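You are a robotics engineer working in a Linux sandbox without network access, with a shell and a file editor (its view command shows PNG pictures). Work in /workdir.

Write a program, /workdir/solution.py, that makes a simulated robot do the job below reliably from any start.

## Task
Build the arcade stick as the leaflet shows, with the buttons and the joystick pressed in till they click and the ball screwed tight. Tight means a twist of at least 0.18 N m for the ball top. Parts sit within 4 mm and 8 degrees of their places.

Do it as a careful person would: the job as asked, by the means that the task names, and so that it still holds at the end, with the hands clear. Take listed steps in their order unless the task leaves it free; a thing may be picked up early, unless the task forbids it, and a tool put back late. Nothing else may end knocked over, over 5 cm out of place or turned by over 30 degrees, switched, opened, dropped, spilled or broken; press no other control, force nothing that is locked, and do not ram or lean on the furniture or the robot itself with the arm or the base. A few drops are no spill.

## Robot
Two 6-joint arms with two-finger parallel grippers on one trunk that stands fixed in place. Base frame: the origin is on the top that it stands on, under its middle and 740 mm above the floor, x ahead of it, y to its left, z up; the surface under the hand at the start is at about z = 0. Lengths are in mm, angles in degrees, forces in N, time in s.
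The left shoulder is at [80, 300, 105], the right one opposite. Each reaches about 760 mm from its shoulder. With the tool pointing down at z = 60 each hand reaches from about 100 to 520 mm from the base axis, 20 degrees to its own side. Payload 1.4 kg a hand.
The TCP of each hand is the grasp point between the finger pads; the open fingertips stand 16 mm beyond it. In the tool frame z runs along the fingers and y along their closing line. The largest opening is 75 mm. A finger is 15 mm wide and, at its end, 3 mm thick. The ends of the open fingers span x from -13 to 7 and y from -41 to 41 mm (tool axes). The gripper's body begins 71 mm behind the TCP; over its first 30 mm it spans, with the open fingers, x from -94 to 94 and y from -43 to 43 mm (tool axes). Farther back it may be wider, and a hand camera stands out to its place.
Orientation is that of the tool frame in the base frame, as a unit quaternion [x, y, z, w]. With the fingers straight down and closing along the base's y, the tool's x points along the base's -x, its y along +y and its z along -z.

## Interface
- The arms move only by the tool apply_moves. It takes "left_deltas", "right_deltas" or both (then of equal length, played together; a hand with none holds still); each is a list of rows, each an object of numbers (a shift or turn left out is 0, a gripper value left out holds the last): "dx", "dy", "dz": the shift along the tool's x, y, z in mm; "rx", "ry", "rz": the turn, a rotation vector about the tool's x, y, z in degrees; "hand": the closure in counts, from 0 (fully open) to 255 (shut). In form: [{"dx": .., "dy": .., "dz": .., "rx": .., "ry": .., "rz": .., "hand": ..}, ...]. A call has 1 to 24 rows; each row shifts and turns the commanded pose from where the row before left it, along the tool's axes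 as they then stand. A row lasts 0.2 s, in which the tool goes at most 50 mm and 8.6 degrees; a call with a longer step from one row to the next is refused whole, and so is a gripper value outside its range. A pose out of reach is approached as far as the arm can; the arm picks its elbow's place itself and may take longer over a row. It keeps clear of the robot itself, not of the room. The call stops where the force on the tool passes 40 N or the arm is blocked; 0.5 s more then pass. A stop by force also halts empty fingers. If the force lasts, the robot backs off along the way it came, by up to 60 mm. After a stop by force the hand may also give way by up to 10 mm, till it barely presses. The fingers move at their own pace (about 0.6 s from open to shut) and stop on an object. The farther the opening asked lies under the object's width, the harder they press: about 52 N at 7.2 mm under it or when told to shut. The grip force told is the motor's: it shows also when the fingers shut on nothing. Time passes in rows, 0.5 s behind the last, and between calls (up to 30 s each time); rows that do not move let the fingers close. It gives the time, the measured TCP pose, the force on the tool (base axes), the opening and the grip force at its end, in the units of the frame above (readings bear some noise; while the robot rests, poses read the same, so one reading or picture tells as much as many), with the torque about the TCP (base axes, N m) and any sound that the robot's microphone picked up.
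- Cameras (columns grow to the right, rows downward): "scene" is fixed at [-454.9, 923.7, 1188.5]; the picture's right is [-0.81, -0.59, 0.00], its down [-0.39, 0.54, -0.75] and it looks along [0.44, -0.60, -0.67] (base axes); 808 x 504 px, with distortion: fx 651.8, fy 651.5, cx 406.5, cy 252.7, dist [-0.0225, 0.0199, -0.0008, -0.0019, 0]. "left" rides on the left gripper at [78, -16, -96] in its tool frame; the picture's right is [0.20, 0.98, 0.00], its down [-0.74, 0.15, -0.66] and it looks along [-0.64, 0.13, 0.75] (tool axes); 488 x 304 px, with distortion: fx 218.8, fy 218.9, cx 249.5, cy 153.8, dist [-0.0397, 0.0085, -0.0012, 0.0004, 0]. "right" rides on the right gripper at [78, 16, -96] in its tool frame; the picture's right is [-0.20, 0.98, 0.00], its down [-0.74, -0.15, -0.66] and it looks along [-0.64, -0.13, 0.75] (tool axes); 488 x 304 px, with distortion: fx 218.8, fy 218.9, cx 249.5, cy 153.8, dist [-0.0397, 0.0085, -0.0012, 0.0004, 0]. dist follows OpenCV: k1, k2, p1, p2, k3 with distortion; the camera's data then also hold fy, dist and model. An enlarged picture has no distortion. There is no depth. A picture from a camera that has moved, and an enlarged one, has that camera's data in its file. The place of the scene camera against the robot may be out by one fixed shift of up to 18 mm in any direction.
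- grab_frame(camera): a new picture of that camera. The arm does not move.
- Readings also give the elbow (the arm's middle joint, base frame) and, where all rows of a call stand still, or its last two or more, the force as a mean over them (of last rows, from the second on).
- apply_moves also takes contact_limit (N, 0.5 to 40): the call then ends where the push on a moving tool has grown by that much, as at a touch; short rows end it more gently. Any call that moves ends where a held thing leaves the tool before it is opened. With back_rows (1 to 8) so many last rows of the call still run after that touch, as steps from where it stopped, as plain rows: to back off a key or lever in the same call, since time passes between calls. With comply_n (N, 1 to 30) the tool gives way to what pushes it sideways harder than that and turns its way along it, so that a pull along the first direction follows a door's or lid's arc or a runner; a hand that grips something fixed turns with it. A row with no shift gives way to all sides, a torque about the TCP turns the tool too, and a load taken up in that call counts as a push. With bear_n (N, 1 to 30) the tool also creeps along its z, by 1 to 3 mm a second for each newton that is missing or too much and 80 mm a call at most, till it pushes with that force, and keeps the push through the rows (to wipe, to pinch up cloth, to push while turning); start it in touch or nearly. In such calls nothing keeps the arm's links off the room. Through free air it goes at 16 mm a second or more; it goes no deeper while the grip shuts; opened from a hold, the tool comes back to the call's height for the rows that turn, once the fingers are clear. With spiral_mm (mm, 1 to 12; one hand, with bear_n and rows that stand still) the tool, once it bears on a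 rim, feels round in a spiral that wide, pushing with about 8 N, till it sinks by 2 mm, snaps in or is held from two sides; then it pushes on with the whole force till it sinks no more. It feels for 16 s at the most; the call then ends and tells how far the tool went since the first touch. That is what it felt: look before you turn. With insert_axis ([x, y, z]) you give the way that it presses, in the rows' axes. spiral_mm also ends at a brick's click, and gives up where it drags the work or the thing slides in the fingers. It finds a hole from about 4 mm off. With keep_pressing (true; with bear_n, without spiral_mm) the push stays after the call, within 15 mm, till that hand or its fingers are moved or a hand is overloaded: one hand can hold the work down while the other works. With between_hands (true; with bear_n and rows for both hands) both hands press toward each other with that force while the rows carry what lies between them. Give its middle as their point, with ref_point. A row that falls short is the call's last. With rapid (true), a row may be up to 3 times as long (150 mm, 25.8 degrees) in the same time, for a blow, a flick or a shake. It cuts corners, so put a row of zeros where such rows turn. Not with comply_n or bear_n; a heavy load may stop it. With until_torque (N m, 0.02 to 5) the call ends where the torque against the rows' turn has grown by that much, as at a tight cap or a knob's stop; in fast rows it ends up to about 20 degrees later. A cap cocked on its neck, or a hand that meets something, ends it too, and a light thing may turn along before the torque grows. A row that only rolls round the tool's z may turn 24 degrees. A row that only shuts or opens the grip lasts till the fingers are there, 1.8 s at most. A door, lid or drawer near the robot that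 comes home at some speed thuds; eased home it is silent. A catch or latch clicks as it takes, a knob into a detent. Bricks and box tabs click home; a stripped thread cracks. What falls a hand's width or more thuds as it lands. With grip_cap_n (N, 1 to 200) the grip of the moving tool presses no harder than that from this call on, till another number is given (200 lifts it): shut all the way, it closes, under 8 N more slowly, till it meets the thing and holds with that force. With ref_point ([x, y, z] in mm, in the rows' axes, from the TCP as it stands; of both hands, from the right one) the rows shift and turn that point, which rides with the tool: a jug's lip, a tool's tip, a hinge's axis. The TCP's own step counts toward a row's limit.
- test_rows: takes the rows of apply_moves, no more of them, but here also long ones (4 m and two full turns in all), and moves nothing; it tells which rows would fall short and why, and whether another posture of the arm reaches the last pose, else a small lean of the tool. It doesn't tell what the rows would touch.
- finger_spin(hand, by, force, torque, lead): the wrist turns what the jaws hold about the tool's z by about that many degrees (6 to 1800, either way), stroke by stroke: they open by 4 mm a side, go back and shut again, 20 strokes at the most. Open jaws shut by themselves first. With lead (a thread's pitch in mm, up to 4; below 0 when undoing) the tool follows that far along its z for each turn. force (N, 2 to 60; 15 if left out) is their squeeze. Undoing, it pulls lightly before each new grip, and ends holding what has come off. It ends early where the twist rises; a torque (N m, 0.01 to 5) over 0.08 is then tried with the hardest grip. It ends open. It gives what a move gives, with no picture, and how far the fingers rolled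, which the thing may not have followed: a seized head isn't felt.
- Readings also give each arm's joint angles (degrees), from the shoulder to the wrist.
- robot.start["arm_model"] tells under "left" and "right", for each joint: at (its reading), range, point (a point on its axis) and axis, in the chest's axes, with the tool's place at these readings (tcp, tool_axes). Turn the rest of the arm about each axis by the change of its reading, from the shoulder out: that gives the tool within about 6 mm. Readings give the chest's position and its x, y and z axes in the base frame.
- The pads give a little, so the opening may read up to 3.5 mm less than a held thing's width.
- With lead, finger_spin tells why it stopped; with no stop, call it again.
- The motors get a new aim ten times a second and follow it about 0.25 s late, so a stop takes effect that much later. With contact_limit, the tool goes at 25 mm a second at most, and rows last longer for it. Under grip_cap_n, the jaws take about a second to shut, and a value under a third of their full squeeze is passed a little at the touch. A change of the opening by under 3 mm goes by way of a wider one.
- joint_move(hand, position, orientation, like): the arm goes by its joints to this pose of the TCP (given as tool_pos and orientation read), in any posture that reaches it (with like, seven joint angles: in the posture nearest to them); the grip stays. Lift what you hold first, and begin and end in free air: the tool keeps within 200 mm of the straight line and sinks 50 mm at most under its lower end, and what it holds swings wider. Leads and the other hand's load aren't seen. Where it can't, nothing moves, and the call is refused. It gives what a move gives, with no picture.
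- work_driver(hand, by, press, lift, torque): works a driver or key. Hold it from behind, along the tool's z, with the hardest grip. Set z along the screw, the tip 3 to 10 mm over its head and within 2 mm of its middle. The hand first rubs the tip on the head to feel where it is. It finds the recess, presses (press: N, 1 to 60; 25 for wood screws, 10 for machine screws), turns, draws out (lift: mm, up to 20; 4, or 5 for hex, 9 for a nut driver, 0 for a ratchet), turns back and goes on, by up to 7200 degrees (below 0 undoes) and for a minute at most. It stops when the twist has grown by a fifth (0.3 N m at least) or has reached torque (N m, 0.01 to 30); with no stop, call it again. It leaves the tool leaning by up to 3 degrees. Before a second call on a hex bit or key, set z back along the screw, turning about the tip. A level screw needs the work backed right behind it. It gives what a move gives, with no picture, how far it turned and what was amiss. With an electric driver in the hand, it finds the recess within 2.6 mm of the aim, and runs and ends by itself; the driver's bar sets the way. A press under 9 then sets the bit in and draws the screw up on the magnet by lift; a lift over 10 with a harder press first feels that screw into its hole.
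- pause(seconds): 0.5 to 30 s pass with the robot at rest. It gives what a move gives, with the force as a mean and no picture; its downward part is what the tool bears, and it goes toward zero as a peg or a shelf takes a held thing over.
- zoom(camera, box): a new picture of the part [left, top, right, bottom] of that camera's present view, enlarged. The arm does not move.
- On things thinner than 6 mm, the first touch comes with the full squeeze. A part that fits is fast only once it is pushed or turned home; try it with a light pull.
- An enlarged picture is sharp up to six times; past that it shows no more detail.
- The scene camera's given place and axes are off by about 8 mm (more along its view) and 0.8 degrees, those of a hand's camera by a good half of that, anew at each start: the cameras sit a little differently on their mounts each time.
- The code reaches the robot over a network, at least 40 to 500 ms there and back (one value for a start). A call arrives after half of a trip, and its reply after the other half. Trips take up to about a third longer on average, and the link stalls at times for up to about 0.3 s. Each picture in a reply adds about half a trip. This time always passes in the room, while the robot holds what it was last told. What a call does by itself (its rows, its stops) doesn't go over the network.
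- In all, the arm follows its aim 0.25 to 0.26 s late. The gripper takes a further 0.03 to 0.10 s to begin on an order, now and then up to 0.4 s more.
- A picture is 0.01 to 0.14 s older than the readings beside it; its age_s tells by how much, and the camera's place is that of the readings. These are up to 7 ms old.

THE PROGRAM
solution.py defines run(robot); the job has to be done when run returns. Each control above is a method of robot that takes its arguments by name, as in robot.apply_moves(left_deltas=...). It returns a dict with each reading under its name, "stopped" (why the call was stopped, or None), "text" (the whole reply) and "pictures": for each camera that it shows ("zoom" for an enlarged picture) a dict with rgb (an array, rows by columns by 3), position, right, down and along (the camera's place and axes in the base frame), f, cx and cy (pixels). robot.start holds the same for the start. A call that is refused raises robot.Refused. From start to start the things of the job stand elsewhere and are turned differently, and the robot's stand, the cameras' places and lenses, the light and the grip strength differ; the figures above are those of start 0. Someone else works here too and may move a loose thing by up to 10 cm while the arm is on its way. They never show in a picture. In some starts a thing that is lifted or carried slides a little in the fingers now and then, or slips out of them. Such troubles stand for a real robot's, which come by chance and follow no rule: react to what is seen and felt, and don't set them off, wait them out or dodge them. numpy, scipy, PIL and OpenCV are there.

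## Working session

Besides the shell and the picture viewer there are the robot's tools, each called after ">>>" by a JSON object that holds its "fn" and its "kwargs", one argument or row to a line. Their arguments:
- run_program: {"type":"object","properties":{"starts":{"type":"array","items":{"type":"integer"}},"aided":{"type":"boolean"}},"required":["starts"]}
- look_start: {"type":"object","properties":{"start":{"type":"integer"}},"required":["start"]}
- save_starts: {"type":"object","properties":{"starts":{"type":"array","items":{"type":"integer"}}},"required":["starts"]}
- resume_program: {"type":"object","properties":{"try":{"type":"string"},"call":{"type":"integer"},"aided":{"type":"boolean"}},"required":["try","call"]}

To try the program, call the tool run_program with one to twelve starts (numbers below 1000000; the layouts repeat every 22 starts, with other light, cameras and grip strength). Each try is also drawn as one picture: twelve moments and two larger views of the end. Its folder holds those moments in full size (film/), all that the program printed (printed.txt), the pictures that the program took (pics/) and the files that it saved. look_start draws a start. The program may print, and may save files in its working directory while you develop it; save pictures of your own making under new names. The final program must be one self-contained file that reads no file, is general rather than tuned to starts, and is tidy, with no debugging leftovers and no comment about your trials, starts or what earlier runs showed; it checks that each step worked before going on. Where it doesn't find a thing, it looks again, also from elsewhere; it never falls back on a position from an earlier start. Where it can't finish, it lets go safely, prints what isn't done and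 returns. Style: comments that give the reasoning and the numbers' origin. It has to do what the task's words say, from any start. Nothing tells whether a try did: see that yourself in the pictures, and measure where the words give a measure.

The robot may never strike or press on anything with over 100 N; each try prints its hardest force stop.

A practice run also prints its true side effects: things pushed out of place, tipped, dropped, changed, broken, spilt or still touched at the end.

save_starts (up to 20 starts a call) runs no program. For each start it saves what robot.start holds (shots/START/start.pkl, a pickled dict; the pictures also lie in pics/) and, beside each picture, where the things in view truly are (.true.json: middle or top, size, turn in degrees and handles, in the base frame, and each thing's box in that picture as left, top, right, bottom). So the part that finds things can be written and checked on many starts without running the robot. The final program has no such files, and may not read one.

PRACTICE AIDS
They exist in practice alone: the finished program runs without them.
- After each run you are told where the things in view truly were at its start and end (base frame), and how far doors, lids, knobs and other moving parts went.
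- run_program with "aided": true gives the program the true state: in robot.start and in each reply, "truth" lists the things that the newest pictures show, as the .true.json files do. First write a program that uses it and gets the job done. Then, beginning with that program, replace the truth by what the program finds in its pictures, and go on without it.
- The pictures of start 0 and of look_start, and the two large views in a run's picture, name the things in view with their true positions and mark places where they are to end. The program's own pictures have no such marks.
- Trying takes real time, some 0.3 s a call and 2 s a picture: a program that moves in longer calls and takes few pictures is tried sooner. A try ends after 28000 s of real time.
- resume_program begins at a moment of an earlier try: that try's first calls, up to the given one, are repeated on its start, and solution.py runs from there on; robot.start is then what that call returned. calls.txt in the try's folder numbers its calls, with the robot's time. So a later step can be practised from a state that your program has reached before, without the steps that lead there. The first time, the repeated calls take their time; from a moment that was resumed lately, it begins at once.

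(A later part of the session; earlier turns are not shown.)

```bash
cd /workdir; ls; wc -l src/* dev/*; cat src/a_base.py src/b_arm.py
```

```text
dev
pics
runs
shots
solution.py
src
start0
tmp
   109 src/a_base.py
   325 src/b_arm.py
   197 src/c_vision.py
   139 src/d_models.py
   279 src/e_find.py
   152 src/f_clear.py
    48 src/g_bench.py
   221 src/h_job.py
    81 src/z_dev.py
     8 dev/build.py
    27 dev/e1.py
    18 dev/e2.py
    38 dev/e3.py
    32 dev/e4.py
     5 dev/fake.py
    71 dev/kin0.py
    22 dev/lib.py
    61 dev/m1.py
    15 dev/m2.py
    91 dev/m3.py
    49 dev/replay.py
    36 dev/views.py
    91 dev/vis0.py
  2115 total
"""Builds the arcade stick that the leaflet shows.

Lengths are in mm, forces in N and angles in radians unless a comment says otherwise.
A pose is a 4 x 4 matrix.  A part's frame has its origin in the middle of its foot; the
case's frame has it in the middle of the top plate, x along the long side.
"""
import itertools
from collections import namedtuple
from dataclasses import dataclass

import cv2
import numpy as np
from scipy.optimize import least_squares
from scipy.spatial.transform import Rotation

DEGREE = np.pi / 180
UP = np.array([0.0, 0.0, 1.0])


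class Setback(Exception):
    """A step did not work out; the job can go on after a new look."""


# ---------------------------------------------------------------- geometry

def turn(vector):
    vector = np.array(vector, float)
    return Rotation.from_rotvec(vector.reshape(-1, 3)).as_matrix().reshape(vector.shape + (3,))


def turn_vector(matrix):
    return Rotation.from_matrix(matrix.reshape(-1, 3, 3)).as_rotvec().reshape(matrix.shape[:-1])


def pose(rotation, position):
    rotation, position = np.asarray(rotation, float), np.asarray(position, float)
    result = np.zeros(np.broadcast_shapes(rotation.shape[:-2], position.shape[:-1]) + (4, 4))
    result[..., :3, :3], result[..., :3, 3], result[..., 3, 3] = rotation, position, 1
    return result


def inverse(frame):
    return np.linalg.inv(frame)


def shift(x=0.0, y=0.0, z=0.0):
    return pose(np.eye(3), (x, y, z))


def upright(x, y, z=0.0, yaw=0.0):
    return pose(turn(yaw * UP), (x, y, z))


def twist(step):
    """The pose for a shift and a rotation vector."""
    return pose(turn(step[..., 3:6]), step[..., :3])


def untwist(frame):
    return np.concatenate([frame[..., :3, 3], turn_vector(frame[..., :3, :3])], -1)


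def carry(frame, points):
    return np.asarray(points, float) @ np.swapaxes(frame[..., :3, :3], -1, -2) + frame[..., None, :3, 3]


def place_of(frame):
    return frame[..., :3, 3]


def yaw_of(frame):
    return np.arctan2(frame[..., 1, 0], frame[..., 0, 0])


def tilt_of(frame):
    return np.arccos(np.clip(frame[..., 2, 2], -1, 1))


def length(vector):
    return np.linalg.norm(vector, axis=-1)


def unit(vector):
    return vector / np.maximum(length(vector), 1e-9)[..., None]


def wrap(angle, period=2 * np.pi):
    return (angle + period / 2) % period - period / 2


def hand_turn(yaw, pitch):
    """Fingers down, the camera looking along `yaw`, the tips swung that way by `pitch`."""
    swing = turn(np.multiply.outer(pitch, [0, -1, 0]))
    return turn(np.multiply.outer(yaw, UP)) @ swing @ np.diag([-1.0, 1.0, -1.0])


def ring(radius, z=0.0, count=48):
    angle = np.arange(count) * 2 * np.pi / count
    return np.column_stack([radius * np.cos(angle), radius * np.sin(angle), np.full(count, z)])


def drum(radius, low, high):
    return np.vstack([ring(radius, low), ring(radius, high)])


def block(xs, ys, zs):
    return np.array(list(itertools.product(xs, ys, zs)), float)


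# ---------------------------------------------------------------- the arm

# Measured on this kind of arm: the motors' stiffness (N m/rad) and how far the aim
# has to lead a joint before its friction lets go.
STIFFNESS = np.array([80.0, 80.0, 80.0, 10.0, 10.0, 10.0])
FRICTION = np.array([0.35, 1.0, 0.8, 0.55, 0.55, 0.55]) * DEGREE
# The joints' true angles differ from their readings by an offset, a sag under the
# arm's weight (per N m) and play in the gears.  These are the usual values and their
# spread; the calibration finds the present ones.
USUAL_ERRORS = np.array([[0, 0, 0, 0, 0, 0],
                         [0, 0.06, 0.12, 0.4, 0.7, 0],
                         [0.1, 0.05, 0.05, 0.08, 0.08, 0.15]]) * DEGREE
ERROR_SPREAD = np.array([[2.5, 2.5, 2.5, 2.5, 2.5, 2.5],
                         [0.001, 0.05, 0.06, 0.25, 0.25, 0.001],
                         [0.06, 0.04, 0.04, 0.06, 0.06, 0.15]]) * DEGREE
# The arm's foot may also stand off its place and lean (three shifts, three turns).
USUAL_FOOT = np.array([0, 0, 0, 0, -0.8 * DEGREE, 0])
FOOT_SPREAD = np.array([10, 4, 3, 0.5 * DEGREE, 0.5 * DEGREE, 1e-4])
# Rough masses (kg) of the links behind joints 2 to 6, only for the shape of the sag.
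LINK_MASSES = np.array([1.3, 1.0, 0.45, 0.4, 0.7])
# An aim beyond a joint's range is clipped and so lost track of; friction lead and
# the controller's scatter need this much room.
LIMIT_ROOM = 2.5 * DEGREE
FULL_OPENING = 75.0


class Link:
    """The robot's controls.  A refusal becomes a Setback, and sounds are kept till they are cleared."""

    def __init__(self, robot):
        self.robot, self.start, self.heard = robot, robot.start, ""

    def call(self, control, **arguments):
        try:
            reply = getattr(self.robot, control)(**arguments)
        except self.robot.Refused as refusal:
            raise Setback(f"{control} was refused: {refusal}") from None
        self.heard += f" {reply.get('heard') or ''}"
        return reply


class Arm:
    """One arm, steered joint by joint.

    The robot only takes steps of a commanded pose and never tells that pose, so it is
    set once by joint_move and from then on kept here as the joint angles `aim`.
    """

    def __init__(self, link, side):
        self.link, self.side = link, side
        model = link.start["arm_model"][side]
        chest = np.array(link.start["chest position"], float)
        self.used = [i for i, (low, high) in enumerate(model["range"]) if low < high]
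        self.at = np.radians(model["at"])[self.used]
        self.limits = np.radians(model["range"])[self.used].T
        self.points = np.array(model["point"])[self.used] + chest
        self.axes = unit(np.array(model["axis"])[self.used])
        rotation = Rotation.from_matrix(np.transpose(model["tool_axes"])).as_matrix()
        self.tool_at = pose(rotation, model["tcp"] + chest)
        self.screws = np.zeros((6, 4, 4))
        self.screws[:, :3, :3] = np.cross(np.eye(3), self.axes[:, None])
        self.screws[:, :3, 3] = np.cross(self.points, self.axes)
        self.base = self.points[0]
        self.sense = np.sign(self.axes[0, 2])   # the arms are mirrored: joint 1 counts inward on both
        self.errors, self.foot = USUAL_ERRORS.copy(), np.eye(4)
        self.given_mount = inverse(self.tool_at) @ camera_pose(link.start["pictures"][side])
        self.mount = self.given_mount
        self.aim = None
        self.bias = np.zeros(6)   # the part of aim minus reading that is not friction
        self.way = np.zeros(6)    # -1 to 1: on which side of its play each gear stands
        self.q = self.at
        self.read(link.start)

    # ---- kinematics; all of it also works on stacks of postures

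    def links(self, q):
        """How each link has moved from the model's posture."""
        angle = (q - self.at)[..., None, None]
        steps = np.eye(4) + np.sin(angle) * self.screws + (1 - np.cos(angle)) * (self.screws @ self.screws)
        for i in range(1, 6):
            steps[..., i, :, :] = steps[..., i - 1, :, :] @ steps[..., i, :, :]
        return steps

    def nominal(self, q):
        return self.links(q)[..., 5, :, :] @ self.tool_at

    def chain(self, q):
        """The tool's pose and each joint's axis and point."""
        links = self.links(q)
        axes = np.einsum("...ij,...j->...i", links[..., :3, :3], self.axes)
        points = np.einsum("...ij,...j->...i", links[..., :3, :3], self.points) + place_of(links)
        return links[..., 5, :, :] @ self.tool_at, axes, points

    def jacobian(self, q):
        tool, axes, points = self.chain(q)
        columns = np.concatenate([np.cross(axes, place_of(tool)[..., None, :] - points), axes], -1)
        return tool, np.swapaxes(columns, -1, -2)

    def moments(self, q):
        """The weight's moment about each joint, in N m."""
        tool, axes, points = self.chain(q)
        hand = carry(tool, [[-38, 0, -110]])
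        centres = np.concatenate([(points[..., 1:3, :] + points[..., 2:4, :]) / 2, points[..., 4:, :], hand], -2)
        levers = centres[..., None, :, :] - points[..., :, None, :]
        borne = np.triu(np.ones((6, 5)), -1) * LINK_MASSES * 9.81e-3
        return (np.cross(np.einsum("...jmk,jm->...jk", levers, borne), -UP) * axes).sum(-1)

    def bend(self, q, way=0.0, errors=None):
        """True minus read joint angles."""
        offset, sag, play = self.errors if errors is None else errors
        return offset + sag * self.moments(q) - play * way

    def tool_for(self, q, way=0.0):
        return self.foot @ self.nominal(q + self.bend(q, way))

    def true_chain(self, q, way=0.0):
        tool, axes, points = self.chain(q + self.bend(q, way))
        return self.foot @ tool, axes @ self.foot[:3, :3].T, carry(self.foot, points)

    @property
    def tool(self):
        return self.tool_for(self.q, self.way)

    def solve(self, targets):
        """Joint readings that truly put the tool at these poses, and whether they exist."""
        targets = inverse(self.foot) @ targets
        wrist = carry(targets, [[-44, 0, -166]])[..., 0, :] - self.base
        heading = np.arctan2(wrist[..., 1], wrist[..., 0])
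        q = np.zeros(heading.shape + (6,)) + np.array([0, 15, 90, 60, 90, 0]) * DEGREE
        q[..., 0] = self.sense * heading
        q[..., 5] = self.sense * wrap(heading - np.arctan2(-targets[..., 0, 1], targets[..., 1, 1]))
        weight = np.array([1, 1, 1, 200, 200, 200])   # a radian counts as the hand's length
        for _ in range(16):
            tool, jacobian = self.jacobian(q)
            miss = weight * self.difference(tool, targets)
            jacobian = jacobian * weight[:, None]
            across = np.swapaxes(jacobian, -1, -2)
            step = np.linalg.solve(across @ jacobian + 9 * np.eye(6), across @ miss[..., None])[..., 0]
            q = q + step / np.maximum(1, np.abs(step).max(-1, keepdims=True) / 0.4)
        q = q - self.bend(q - self.bend(q))
        return q, (length(miss) < 0.1) & (self.range_left(q) > 0)

    @staticmethod
    def difference(start, end):
        rotation = end[..., :3, :3] @ np.swapaxes(start[..., :3, :3], -1, -2)
        return np.concatenate([place_of(end) - place_of(start), turn_vector(rotation)], -1)

    def range_left(self, q):
        room = np.minimum(q - self.limits[0], self.limits[1] - q).min(-1) - LIMIT_ROOM
        return np.minimum(room, q[..., 2] - 15 * DEGREE)   # a straight elbow cannot be steered

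    # ---- readings

    def read(self, reply):
        def value(name):
            return np.array(reply[self.side + "_" + name], float)

        # The angles are told to 0.1 degree (0.7 mm at the tool), the tool's place to
        # 0.1 mm: weigh each by its rounding.
        q = np.radians(value("joint angles")[self.used])
        told = pose(Rotation.from_quat(value("orientation")).as_matrix(), value("tool_pos"))
        tool, jacobian = self.jacobian(q)
        weight = np.array([1, 1, 1, 80, 80, 80]) / 0.05
        system = np.vstack([jacobian * weight[:, None], np.eye(6) / (0.03 * DEGREE)])
        q = q + np.linalg.lstsq(system, np.r_[weight * self.difference(tool, told), np.zeros(6)], rcond=None)[0]
        self.way = np.clip(self.way + (q - self.q) / (0.2 * DEGREE), -1, 1)
        self.q = q
        self.opening = float(value("opening"))
        self.force = value("mean force" if self.side + "_mean force" in reply else "force")
        self.torque = value("torque")
        return reply

    # ---- motion

    def aim_at(self, aim):
        """Sets the commanded pose outright."""
        aim = np.clip(aim, self.limits[0] + DEGREE / 2, self.limits[1] - DEGREE / 2)
        target = self.nominal(aim)
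        self.aim = None
        reply = self.read(self.link.call(
            "joint_move", hand=self.side, position=place_of(target).tolist(),
            orientation=Rotation.from_matrix(target[:3, :3]).as_quat().tolist()))
        if reply["stopped"]:
            raise Setback(f"the {self.side} arm was stopped: {reply['stopped']}")
        self.aim = aim

    def anchor(self):
        """Makes the commanded pose known again, without moving the arm."""
        if self.aim is None:
            self.aim_at(self.q + self.bias)

    def send(self, aims, opening=None, **options):
        """Plays these aims, a row each (more where a step is too long for one)."""
        path = [self.aim]
        for aim in np.clip(aims, self.limits[0] + DEGREE / 2, self.limits[1] - DEGREE / 2):
            for count in itertools.count(1):
                part = np.linspace(path[-1], aim, count + 1)
                steps = self.steps(part)
                if length(steps[:, :3]).max() < 49 and length(steps[:, 3:]).max() < 8.5 * DEGREE:
                    break
            path += list(part[1:])
        rows = [dict(zip(("dx", "dy", "dz", "rx", "ry", "rz"), np.r_[step[:3], np.degrees(step[3:])].tolist()))
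                for step in self.steps(np.array(path)).round(9)]
        if opening is not None:
            rows[0]["hand"] = int(round(255 * (1 - np.clip(opening / FULL_OPENING, 0, 1))))
        self.aim = None
        for first in range(0, len(rows), 24):
            reply = self.read(self.link.call("apply_moves", **{self.side + "_deltas": rows[first:first + 24]}, **options))
            if reply["stopped"]:
                raise Setback(f"the {self.side} arm was stopped: {reply['stopped']}")
        self.aim = path[-1]

    def steps(self, path):
        tools = self.nominal(path)
        return untwist(inverse(tools[:-1]) @ tools[1:])

    def follow(self, postures, pace=30.0, opening=None, wait=0, free=True, **options):
        """Goes through these postures at `pace` mm a row, leading each joint by its friction.

        It first waits so many rows for the fingers.  A move that isn't `free` may be held back.
        """
        self.anchor()
        path = np.vstack([self.q, postures])
        steps = self.steps(path)
        # 4.5 mm count as a degree, so that turns of the hand take their time too.
        spans = np.maximum.reduce([length(steps[:, :3]), length(steps[:, 3:]) * 260,
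                                   np.abs(np.diff(path, axis=0)).max(1) * 200])
        along = np.r_[0, np.cumsum(spans + 1e-6)]
        count = int(np.ceil(along[-1] / pace)) + (2 if along[-1] > 8 else 0)
        speed = np.minimum(np.minimum(np.arange(count) + 1.0, count - np.arange(count) - 0.5), 2.0)
        marks = np.r_[0, np.cumsum(speed)] / speed.sum() * along[-1]
        path = np.column_stack([np.interp(marks, along, joint) for joint in path.T])
        lead, aims = np.clip(self.aim - self.q - self.bias, -FRICTION, FRICTION), []
        for before, after in zip(path, path[1:]):
            lead = np.where(np.abs(after - before) > 0.03 * DEGREE, np.sign(after - before) * FRICTION, lead)
            aims.append(after + self.bias + lead)
        self.send([self.aim] * wait + aims + aims[-1:], opening, **options)
        # Each row adds a little scatter to the robot's own aim; where the joints end tells of it.
        moved = free & (np.abs(path[-1] - path[max(0, count - 2)]) > 0.4 * DEGREE)
        self.aim = self.aim - np.where(moved, 0.5 * np.clip(path[-1] - self.q, -DEGREE, DEGREE), 0)

    def line(self, target, start=None):
        """Postures along the straight way to a pose of the tool, or None."""
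        start = self.tool if start is None else start
        step = self.difference(start, target)
        share = np.linspace(0, 1, int(max(length(step[:3]), 200 * length(step[3:])) / 12) + 2)[1:, None]
        q, found = self.solve(pose(turn(share * step[3:]) @ start[:3, :3], place_of(start) + share * step[:3]))
        return q if found[-1] and found.mean() > 0.6 else None

    def go(self, target, pace=14.0, opening=None, wait=0, free=True):
        postures = self.line(target)
        if postures is None:
            raise Setback(f"the {self.side} arm cannot reach {place_of(target).round()}")
        self.follow(postures, pace, opening, wait, free)

    def fingers(self, opening, rows=3, **options):
        self.anchor()
        self.send([self.aim] * rows, opening, **options)

    def nudge(self, step, learn=True):
        """Turns some joints by a little, while the others rest inside their friction.

        Rows scatter by about 1 mm; joint_move repeats to a third of that.
        """
        side = np.sign(step)
        self.aim_at(self.q + step + self.bias + side * FRICTION)
        self.read(self.link.call("pause", seconds=0.5))   # the wrist creeps for that long
        if learn:
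            seen = np.clip(self.aim - self.q - side * FRICTION, -1.5 * DEGREE, 1.5 * DEGREE)
            self.bias = np.where(side != 0, seen, self.bias)

    def levers(self, point):
        """Where a point that rides with the tool is, and how each joint moves it (a row each)."""
        tool, axes, points = self.true_chain(self.q, self.way)
        here = carry(tool, [point])[0]
        return here, np.cross(axes, here - points)

    def sink(self, point, depth, learn=False):
        """Lowers a point of the tool by the shoulder alone, which moves it nearly straight down."""
        self.nudge(np.eye(6)[1] * -depth / self.levers(point)[1][1, 2], learn)

    def trim(self, point, goal, above=0.0, across=0.45, yaw=None, tries=5):
        """Holds a point of the tool so high above `goal` that sinking brings it there.

        The two wrist joints do it, at the cost of a quarter degree of tilt for each mm:
        they are the ones that can make small steps.
        """
        for _ in range(tries):
            here, levers = self.levers(point)
            step = np.zeros(6)
            if yaw is not None:
                step[5] = wrap(np.arctan2(-self.tool[0, 1], self.tool[1, 1]) - yaw)
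                step[5] *= abs(step[5]) > 0.25 * DEGREE
            step[[1, 3, 4]] = np.linalg.solve(levers[[1, 3, 4]].T, goal - here - levers[5] * step[5])
            step[1] += above / levers[1, 2]
            effect = length(levers * step[:, None])
            step[:5] *= (effect > [0, 1.4, 0, across, across, 0])[:5]
            if not step.any():
                return
            if max(effect[3], effect[4]) > 4:
                miss = np.r_[goal + above * UP - here, 0, 0, 0]
                step = np.linalg.lstsq(self.jacobian(self.q)[1], miss, rcond=None)[0]
                step *= np.abs(step) > 0.1 * DEGREE
            self.nudge(step)

    def lead_for(self, point, force, torque=np.zeros(3)):
        """How far the aim has to lead each joint for a point of the tool to push and twist so hard.

        Led by just that, the soft wrist doesn't swerve.
        """
        axes = self.true_chain(self.q, self.way)[1]
        return (self.levers(point)[1] @ force / 1000 + axes @ torque) / STIFFNESS

    def press(self, point, force, rows=3):
        """Pushes straight down at a point that already touches, the force growing evenly."""
        self.anchor()
        goal = self.q + self.bias + self.lead_for(point, -force * UP) + np.eye(6)[1] * FRICTION
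        self.send(list(np.linspace(self.aim, goal, rows + 1)[1:]) + [goal])

    def wring(self, torque):
        """Twists clockwise about the upright, as hard as that and so by two or three degrees at most."""
        lead = self.lead_for(np.zeros(3), np.zeros(3), -torque * UP)
        lead[5] += np.sign(lead[5]) * FRICTION[5]
        self.aim_at(self.q + self.bias + lead)
        self.read(self.link.call("pause", seconds=0.5))
```

```bash
cd /workdir; cat src/c_vision.py src/d_models.py
```

```text
# ---------------------------------------------------------------- pictures and edge fitting

def camera_pose(picture):
    axes = np.column_stack([picture["right"], picture["down"], picture["along"]])
    return pose(Rotation.from_matrix(axes).as_matrix(), picture["position"])


def sample(image, pixels):
    pixels = np.asarray(pixels, np.float32)
    grid = pixels.reshape(len(pixels), -1, 2)
    values = cv2.remap(image, grid[..., 0], grid[..., 1], cv2.INTER_LINEAR, borderMode=cv2.BORDER_REPLICATE)
    return values.reshape(pixels.shape[:-1] + image.shape[2:])


class View:
    """A picture of a hand's camera, with the posture that it was taken in."""

    def __init__(self, picture, arm):
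        self.arm, self.q, self.way, self.opening = arm, arm.q, arm.way, arm.opening
        image = cv2.GaussianBlur(np.asarray(picture["rgb"], np.float32), (0, 0), 0.7)
        # The brightest greys (table, paper or case) give the white point and the level.
        least = image[::3, ::3].reshape(-1, 3)
        order = np.argsort(least.min(1))
        white = least[order[int(0.75 * len(order)):int(0.95 * len(order))]].mean(0)
        self.image = image / np.maximum(white, 1)
        self.size = np.array(image.shape[1::-1])
        self.focal = np.array([picture["f"], picture.get("fy", picture["f"])])
        self.centre = np.array([picture["cx"], picture["cy"]])
        self.distortion = np.array(picture.get("dist", np.zeros(5)), float)
        self.locate()

    def locate(self):
        self.tool = self.arm.tool_for(self.q, self.way)
        self.camera = self.tool @ self.arm.mount
        self.eye = place_of(self.camera)

    def depth(self, points):
        return (points - self.eye) @ self.camera[:3, 2]

    def sharpness(self, points):
        """Pixels per mm."""
        return self.focal[0] / length(points - self.eye)

    def pixels(self, points):
        local = (np.asarray(points, float) - self.eye) @ self.camera[:3, :3]
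        x, y = np.moveaxis(local[..., :2] / np.maximum(local[..., 2:], 1), -1, 0)
        k1, k2, p1, p2 = self.distortion[:4]
        r2 = np.minimum(x * x + y * y, 3)   # the lens model holds only within the picture
        gain = 1 + k1 * r2 + k2 * r2 * r2
        cross = 2 * np.clip(x * y, -2, 2)
        bent = [x * gain + p1 * cross + p2 * (r2 + 2 * np.minimum(x * x, 3)),
                y * gain + p2 * cross + p1 * (r2 + 2 * np.minimum(y * y, 3))]
        return np.stack(bent, -1) * self.focal + self.centre

    def on_plane(self, pixels, z):
        flat = (np.reshape(pixels, (-1, 1, 2)) - self.centre) / self.focal
        flat = cv2.undistortPoints(flat, np.eye(3), self.distortion).reshape(-1, 2)
        rays = np.column_stack([flat, np.ones(len(flat))]) @ self.camera[:3, :3].T
        return self.eye + rays * ((z - self.eye[2]) / np.minimum(rays[:, 2:], -1e-3))

    def within(self, pixels, border=3):
        return ((pixels > border) & (pixels < self.size - 1 - border)).all(-1)

    def hull(self, points):
        """The corners of a convex body's outline: their numbers, pixels and the sides' normals."""
        pixels = self.pixels(points)
        numbers = cv2.convexHull(pixels.astype(np.float32), returnPoints=False)[:, 0]
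        corners = pixels[numbers]
        sides = np.roll(corners, -1, 0) - corners
        return numbers, corners, unit(sides[:, ::-1] * [1, -1])

    def cover(self, bodies=(), margin=3):
        """A mask of what the hand, and these convex bodies, hide."""
        mask = np.zeros(self.size[::-1], np.uint8)
        for body in [carry(self.tool, piece.points) for piece in hand_pieces(self.opening)] + list(bodies):
            if (self.depth(body) > 5).all():
                cv2.fillConvexPoly(mask, np.clip(self.hull(body)[1], -9999, 9999).round().astype(np.int32), 1)
        return cv2.dilate(mask, np.ones((2 * margin + 1,) * 2, np.uint8))

    def shows(self, points, mask):
        pixels = self.pixels(points)
        return self.within(pixels) & (self.depth(points) > 20) & (sample(mask, pixels) == 0)


# A convex piece of a model.  `tint` is the direction in RGB in which its inside differs
# from what lies around it: None where it only hides other pieces, EITHER for bare metal
# that may look lighter or darker.  A `solid` piece hides all outlines that run inside
# its own, a flat one only those below it.  `wall` is the depth of a hole's wall.  A patch
# on a side shows only from where it `faces`.
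Piece = namedtuple("Piece", "points tint solid wall faces", defaults=(True, 0.0, None))
DARK = -np.ones(3) / 3
EITHER = np.ones(3) / 3
Fit = namedtuple("Fit", "pose information support count")


def hand_pieces(opening):
    """The fingers and the gripper's body in the tool's frame, as measured from the side."""
    pieces = [Piece(block((-94, 7), (-70, 70), (-70, -90)), None)]
    for side in (-1, 1):
        def cut(z, back, thick):
            inner = side * opening / 2
            front = 6.5 if z > 0 else 7.0
            return [(front, inner, z), (front, inner + side * thick, z), (back, inner, z), (back, inner + side, z)]

        tip, bend, waist = cut(16, -6.1, 2.7), cut(-11.8, -27.4, 7.2), cut(-30, -39.9, 14.8)
        root = cut(-52, -80, 25) + cut(-70, -94, 25)
        pieces += [Piece(np.array(tip + bend), DARK), Piece(np.array(bend + waist), DARK),
                   Piece(np.array(waist + root), None)]
    return pieces


def trace(view, frame, pieces, mask):
    """Points on the visible outlines of a model, with normals, tints and weights."""
    hulls = [view.hull(carry(frame, piece.points)) for piece in pieces]
    eye, found = carry(inverse(frame), [view.eye])[0], []
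    for piece, (numbers, corners, normals) in zip(pieces, hulls):
        if piece.tint is None or not view.within(corners, -40).any():
            continue
        if piece.faces is not None and unit(eye - piece.points[0]) @ piece.faces < 0.3:
            continue
        sides = length(np.roll(corners, -1, 0) - corners)
        along = np.r_[0, np.cumsum(sides)]
        count = int(np.clip(along[-1] / 3, 12, 140))
        marks = (np.arange(count) + 0.5) * along[-1] / count
        side = np.searchsorted(along, marks) - 1
        share = ((marks - along[side]) / sides[side])[:, None]
        points = piece.points[numbers[side]] * (1 - share) + piece.points[np.roll(numbers, -1)[side]] * share
        normals, weights = normals[side], np.ones(count)
        pixels = view.pixels(carry(frame, points))
        if piece.wall:
            # On the far side the wall shows, so the dark begins lower and less sharply.
            far = ((view.pixels(carry(frame, points - piece.wall * UP)) - pixels) * normals).sum(1) < 0
            points[far, 2] -= piece.wall
            weights[far] = 0.25
        keep = view.shows(carry(frame, points), mask)
        for other, (_, other_corners, other_normals) in zip(pieces, hulls):
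            above = other.faces is None and other.points[:, 2].min() > piece.points[:, 2].max() + 0.5
            if other is not piece and (other.solid or above):
                keep &= ((pixels @ other_normals.T) - (other_corners * other_normals).sum(1)).max(1) > 0.7
        found.append(np.column_stack([points, normals, np.tile(piece.tint, (count, 1)), weights,
                                      np.full(count, piece.tint is EITHER)])[keep])
    found = np.vstack(found + [np.zeros((0, 10))])
    return found[:, :3], found[:, 3:5], found[:, 5:8], found[:, 8], found[:, 9] > 0


def find_edges(view, pixels, normals, tints, either, reach):
    """How far along each normal the nearest strong edge lies, and how strong it is."""
    offsets = np.arange(-reach - 1, reach + 1.01, 0.5)
    profiles = np.einsum("nkc,nc->nk", sample(view.image, pixels[:, None] + normals[:, None] * offsets[:, None]), tints)
    slopes = profiles[:, :-2] - profiles[:, 2:]
    slopes[either] = np.abs(slopes[either])
    before, middle, after = slopes[:, :-2], slopes[:, 1:-1], slopes[:, 2:]
    scores = middle * (middle >= before) * (middle >= after) * np.exp(-0.5 * (offsets[2:-2] / reach) ** 2)
    best = np.arange(len(pixels)), scores.argmax(1)
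    bow = np.minimum(before[best] - 2 * middle[best] + after[best], -1e-9)
    between = np.clip(0.5 * (before[best] - after[best]) / bow, -0.5, 0.5)
    return offsets[2:-2][best[1]] + 0.5 * between, np.where(scores[best] > 0, middle[best], 0)


def fit(view, frame, pieces, spread, reach, pivot=None, mask=None):
    """Moves a model from `frame` till its outlines lie on the picture's edges.

    `spread` tells how far it may be off (three shifts, three turns, in the axes of the
    pose `pivot`), `reach` how many pixels to search at first.  The result's support is
    the share of the outline that found an edge.
    """
    pivot = frame if pivot is None else pivot
    mask = view.cover() if mask is None else mask
    local = inverse(pivot) @ frame
    # The seventh unknown is how much blur and gamma thicken all shapes, in pixels.
    prior = np.diag(1 / np.r_[spread, 0.15] ** 2)
    state = np.zeros(7)
    while True:
        frame = pivot @ twist(state) @ local
        points, normals, tints, weights, either = trace(view, frame, pieces, mask)
        if len(points) < 8:
            return Fit(frame, prior[:6, :6], 0.0, 0)
        pixels = view.pixels(carry(frame, points))
        offsets, strength = find_edges(view, pixels, normals, tints, either, reach)
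        edges = pixels + normals * offsets[:, None]
        strong = strength > 0.012   # about three times the grain of a picture
        for _ in range(4):
            nudges = np.vstack([np.zeros(6), np.diag([0.05] * 3 + [2e-4] * 3)])
            moved = view.pixels(carry(pivot @ twist(state[:6] + nudges) @ local, points))
            gaps = ((edges - moved) * normals).sum(-1) - state[6]
            slopes = np.column_stack([(gaps[0] - gaps[1:]).T / nudges.sum(0), np.ones(len(points))])
            # Neighbouring points err together, so each counts as good to half a pixel only.
            trust = weights * strong / (0.25 + (gaps[0] * 2.5 / reach) ** 2)
            information = slopes.T @ (slopes * trust[:, None]) + prior
            state = state + np.linalg.solve(information, slopes.T @ (trust * gaps[0]) - prior @ state)
        if reach <= 2:
            good = strong & (np.abs(gaps[0]) < 0.9)
            return Fit(pivot @ twist(state) @ local, inverse(inverse(information)[:6, :6]),
                       weights[good].sum() / weights.sum(), int(good.sum()))
        reach = max(2.0, reach * 0.6)


# ---------------------------------------------------------------- the parts and the case

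# The plastics' colours against white (RGB), and their hues in degrees.
COLOURS = {"red": (0.76, 0.22, 0.19), "orange": (0.95, 0.50, 0.17), "yellow": (0.87, 0.71, 0.14),
           "green": (0.22, 0.55, 0.29), "blue": (0.21, 0.39, 0.79), "purple": (0.44, 0.27, 0.67)}
HUES = {"red": 3, "orange": 25, "yellow": 47, "green": 132, "blue": 221, "purple": 265}

# Sizes as measured in enlarged pictures of the parts.
CASE_HEIGHT, CASE_HALF = 52.0, np.array([140.0, 88.0])
FLANGE_AT = 22.0        # a button's flange rests on the plate this far above its foot
PLATE_AT = 27.5         # likewise the joystick's mounting plate
PLATE_TOP, SHOULDER_AT, SHAFT_TOP = 29.0, 62.0, 73.0
STAND_HEIGHT = 14.0     # the washer lies on a stand
SLEEVE_HEIGHT = 31.0
BALL_RADIUS, BALL_MIDDLE = 17.5, 14.5


@dataclass(eq=False)
class Kind:
    """A kind of part.

    `pieces` model its outline; `radius` and `height` bound it.  The fingers close on
    `width`, at `grip` above the foot, and their tips reach `below` lower than that.
    `fallen` lists how else it can come to rest: the tilt of its axis and its middle's height.
    """
    name: str
    colour: str
    pieces: list
    radius: float
    height: float
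    width: float
    grip: float
    below: float
    fallen: tuple = ()


def chroma(colour):
    """The direction in RGB in which a colour differs from every grey, so shadows don't show."""
    rgb = np.array(COLOURS[colour])
    return unit(rgb - rgb.mean()) * 0.7


def button(colour, body):
    tint = chroma(colour)
    pieces = [Piece(np.vstack([ring(body - 1.5), drum(body, 1.8, FLANGE_AT)]), tint),
              Piece(np.vstack([drum(body + 1.95, FLANGE_AT, 24.8), ring(body + 1.1, 25.7)]), tint),
              Piece(np.vstack([drum(body - 2.75, 25, 28), ring(body - 3.8, 29.2), ring(5, 29.8)]), tint)]
    # On its side it rests on the foot's rim and on the wider flange, which lifts the top by 5 degrees.
    return Kind(colour + " button", colour, pieces, body + 2, 30.0, 2 * body + 3.9, 23.5, 9.0,
                ((85 * DEGREE, body + 1.3), (np.pi, 15.0)))


def ball_points():
    heights = BALL_RADIUS * np.sin(np.linspace(-np.arcsin(BALL_MIDDLE / BALL_RADIUS), 1.5, 22))
    return np.vstack([ring(np.sqrt(BALL_RADIUS ** 2 - z * z), BALL_MIDDLE + z) for z in heights])


def joystick_pieces():
    """Mounting plate, body, shaft, threaded stud, and the dark switch on each side of the body."""
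    pieces = [Piece(block((-27, 27), (-27, 27), (PLATE_AT, PLATE_TOP)), EITHER, False),
              Piece(block((-22.25, 22.25), (-22.25, 22.25), (0, PLATE_AT)), None, False),
              Piece(drum(4.5, PLATE_TOP, SHOULDER_AT), EITHER),
              Piece(np.vstack([drum(3, SHOULDER_AT, SHAFT_TOP - 1), ring(2, SHAFT_TOP)]), EITHER)]
    for side in turn(np.arange(4)[:, None] * np.pi / 2 * UP):
        pieces.append(Piece(block((22.3,), (-12, 12), (5.5, 17.5)) @ side.T, DARK, False, faces=side[:, 0]))
    return pieces


BUTTONS = {colour: button(colour, 11.8 if colour in ("orange", "purple") else 14.8) for colour in COLOURS}
BUTTON_KINDS = list(BUTTONS.values())
JOYSTICK = Kind("joystick", None, joystick_pieces(), 38.0, SHAFT_TOP, 9.0, 50.0, 12.0)
WASHER = Kind("dust washer", None, [Piece(drum(20, 0, 2), DARK)], 20.0, 2.0, 40.0, 1.0, 6.0)
SLEEVE = Kind("shaft sleeve", "red", [Piece(drum(8, 0, SLEEVE_HEIGHT), chroma("red"))],
              8.0, SLEEVE_HEIGHT, 16.0, 23.0, 9.0, ((np.pi / 2, 8.0),))
BALL = Kind("ball top", "red", [Piece(ball_points(), chroma("red"))],
            BALL_RADIUS, 32.0, 2 * BALL_RADIUS, BALL_MIDDLE, 9.0)
KINDS = BUTTON_KINDS + [JOYSTICK, WASHER, SLEEVE, BALL]

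# The leaflet's steps 2 to 8: which part goes where, with its foot in the case's frame.
Seat = namedtuple("Seat", "kind place")
STICK_X, STICK_Y = -89.0, -10.0
BUTTON_SEATS = [Seat(BUTTONS[colour], (x, y, -FLANGE_AT)) for colour, x, y in (
    ("orange", 26, 60), ("purple", 68, 60),
    ("red", -16, -4), ("yellow", 26, 8), ("green", 68, 8), ("blue", 110, -4),
    ("green", -16, -48), ("blue", 26, -36), ("red", 68, -36), ("yellow", 110, -48))]
STICK_SEAT, WASHER_SEAT, SLEEVE_SEAT, BALL_SEAT = (
    Seat(kind, (STICK_X, STICK_Y, z - PLATE_AT))
    for kind, z in ((JOYSTICK, 0), (WASHER, PLATE_TOP), (SLEEVE, PLATE_TOP + 2), (BALL, SHOULDER_AT)))
SEATS = BUTTON_SEATS + [STICK_SEAT, WASHER_SEAT, SLEEVE_SEAT, BALL_SEAT]


def placed(pieces, frame):
    return [piece._replace(points=carry(frame, piece.points)) for piece in pieces]


def middle_of(kind, frame):
    return place_of(frame) + frame[..., :3, 2] * kind.height / 2


def resting(kind, middle, yaw=0.0, tilt=0.0):
    return pose(turn(yaw * UP) @ turn([0, tilt, 0]), middle) @ shift(z=-kind.height / 2)


def hole_piece(seat):
    if seat is STICK_SEAT:
        outline = block((-22.55, 22.55), (-22.55, 22.55), (0,))
    else:
        outline = ring(seat.kind.radius - 1.75)
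    return Piece(outline + (*seat.place[:2], 0), DARK, False, 3.0)


def label_pieces():
    """The dark strip on the case with its four coloured patches."""
    pieces = [Piece(block((-131, -1), (47, 77.2), (0,)), DARK, False)]
    for x, colour in ((-105.6, "red"), (-78.2, "yellow"), (-50.9, "green"), (-23.6, "blue")):
        corners = block((-9.9, 9.9), (-10.5, 10.5), (0,))
        corners[:, 0] += 0.495 * corners[:, 1]
        pieces.append(Piece(corners + (x, 62.1, 0), unit(np.array(COLOURS[colour])) * 0.6, False))
    return pieces


def case_pieces(filled):
    """What shows on top of the case when the first `filled` seats hold their parts."""
    pieces = label_pieces()
    for number, seat in enumerate(SEATS):
        if number >= filled:
            pieces += [hole_piece(seat)] if number <= len(BUTTON_SEATS) else []
        elif number < len(BUTTON_SEATS):
            pieces += placed(seat.kind.pieces[1:], shift(*seat.place))
        else:
            pieces += [piece._replace(solid=piece.solid and seat is not WASHER_SEAT)
                       for piece in placed(seat.kind.pieces, shift(*seat.place)) if piece.faces is None]
    return pieces


def case_body(case):
    return carry(case, block((-CASE_HALF[0], CASE_HALF[0]), (-CASE_HALF[1], CASE_HALF[1]), (-CASE_HEIGHT, 0)))
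```

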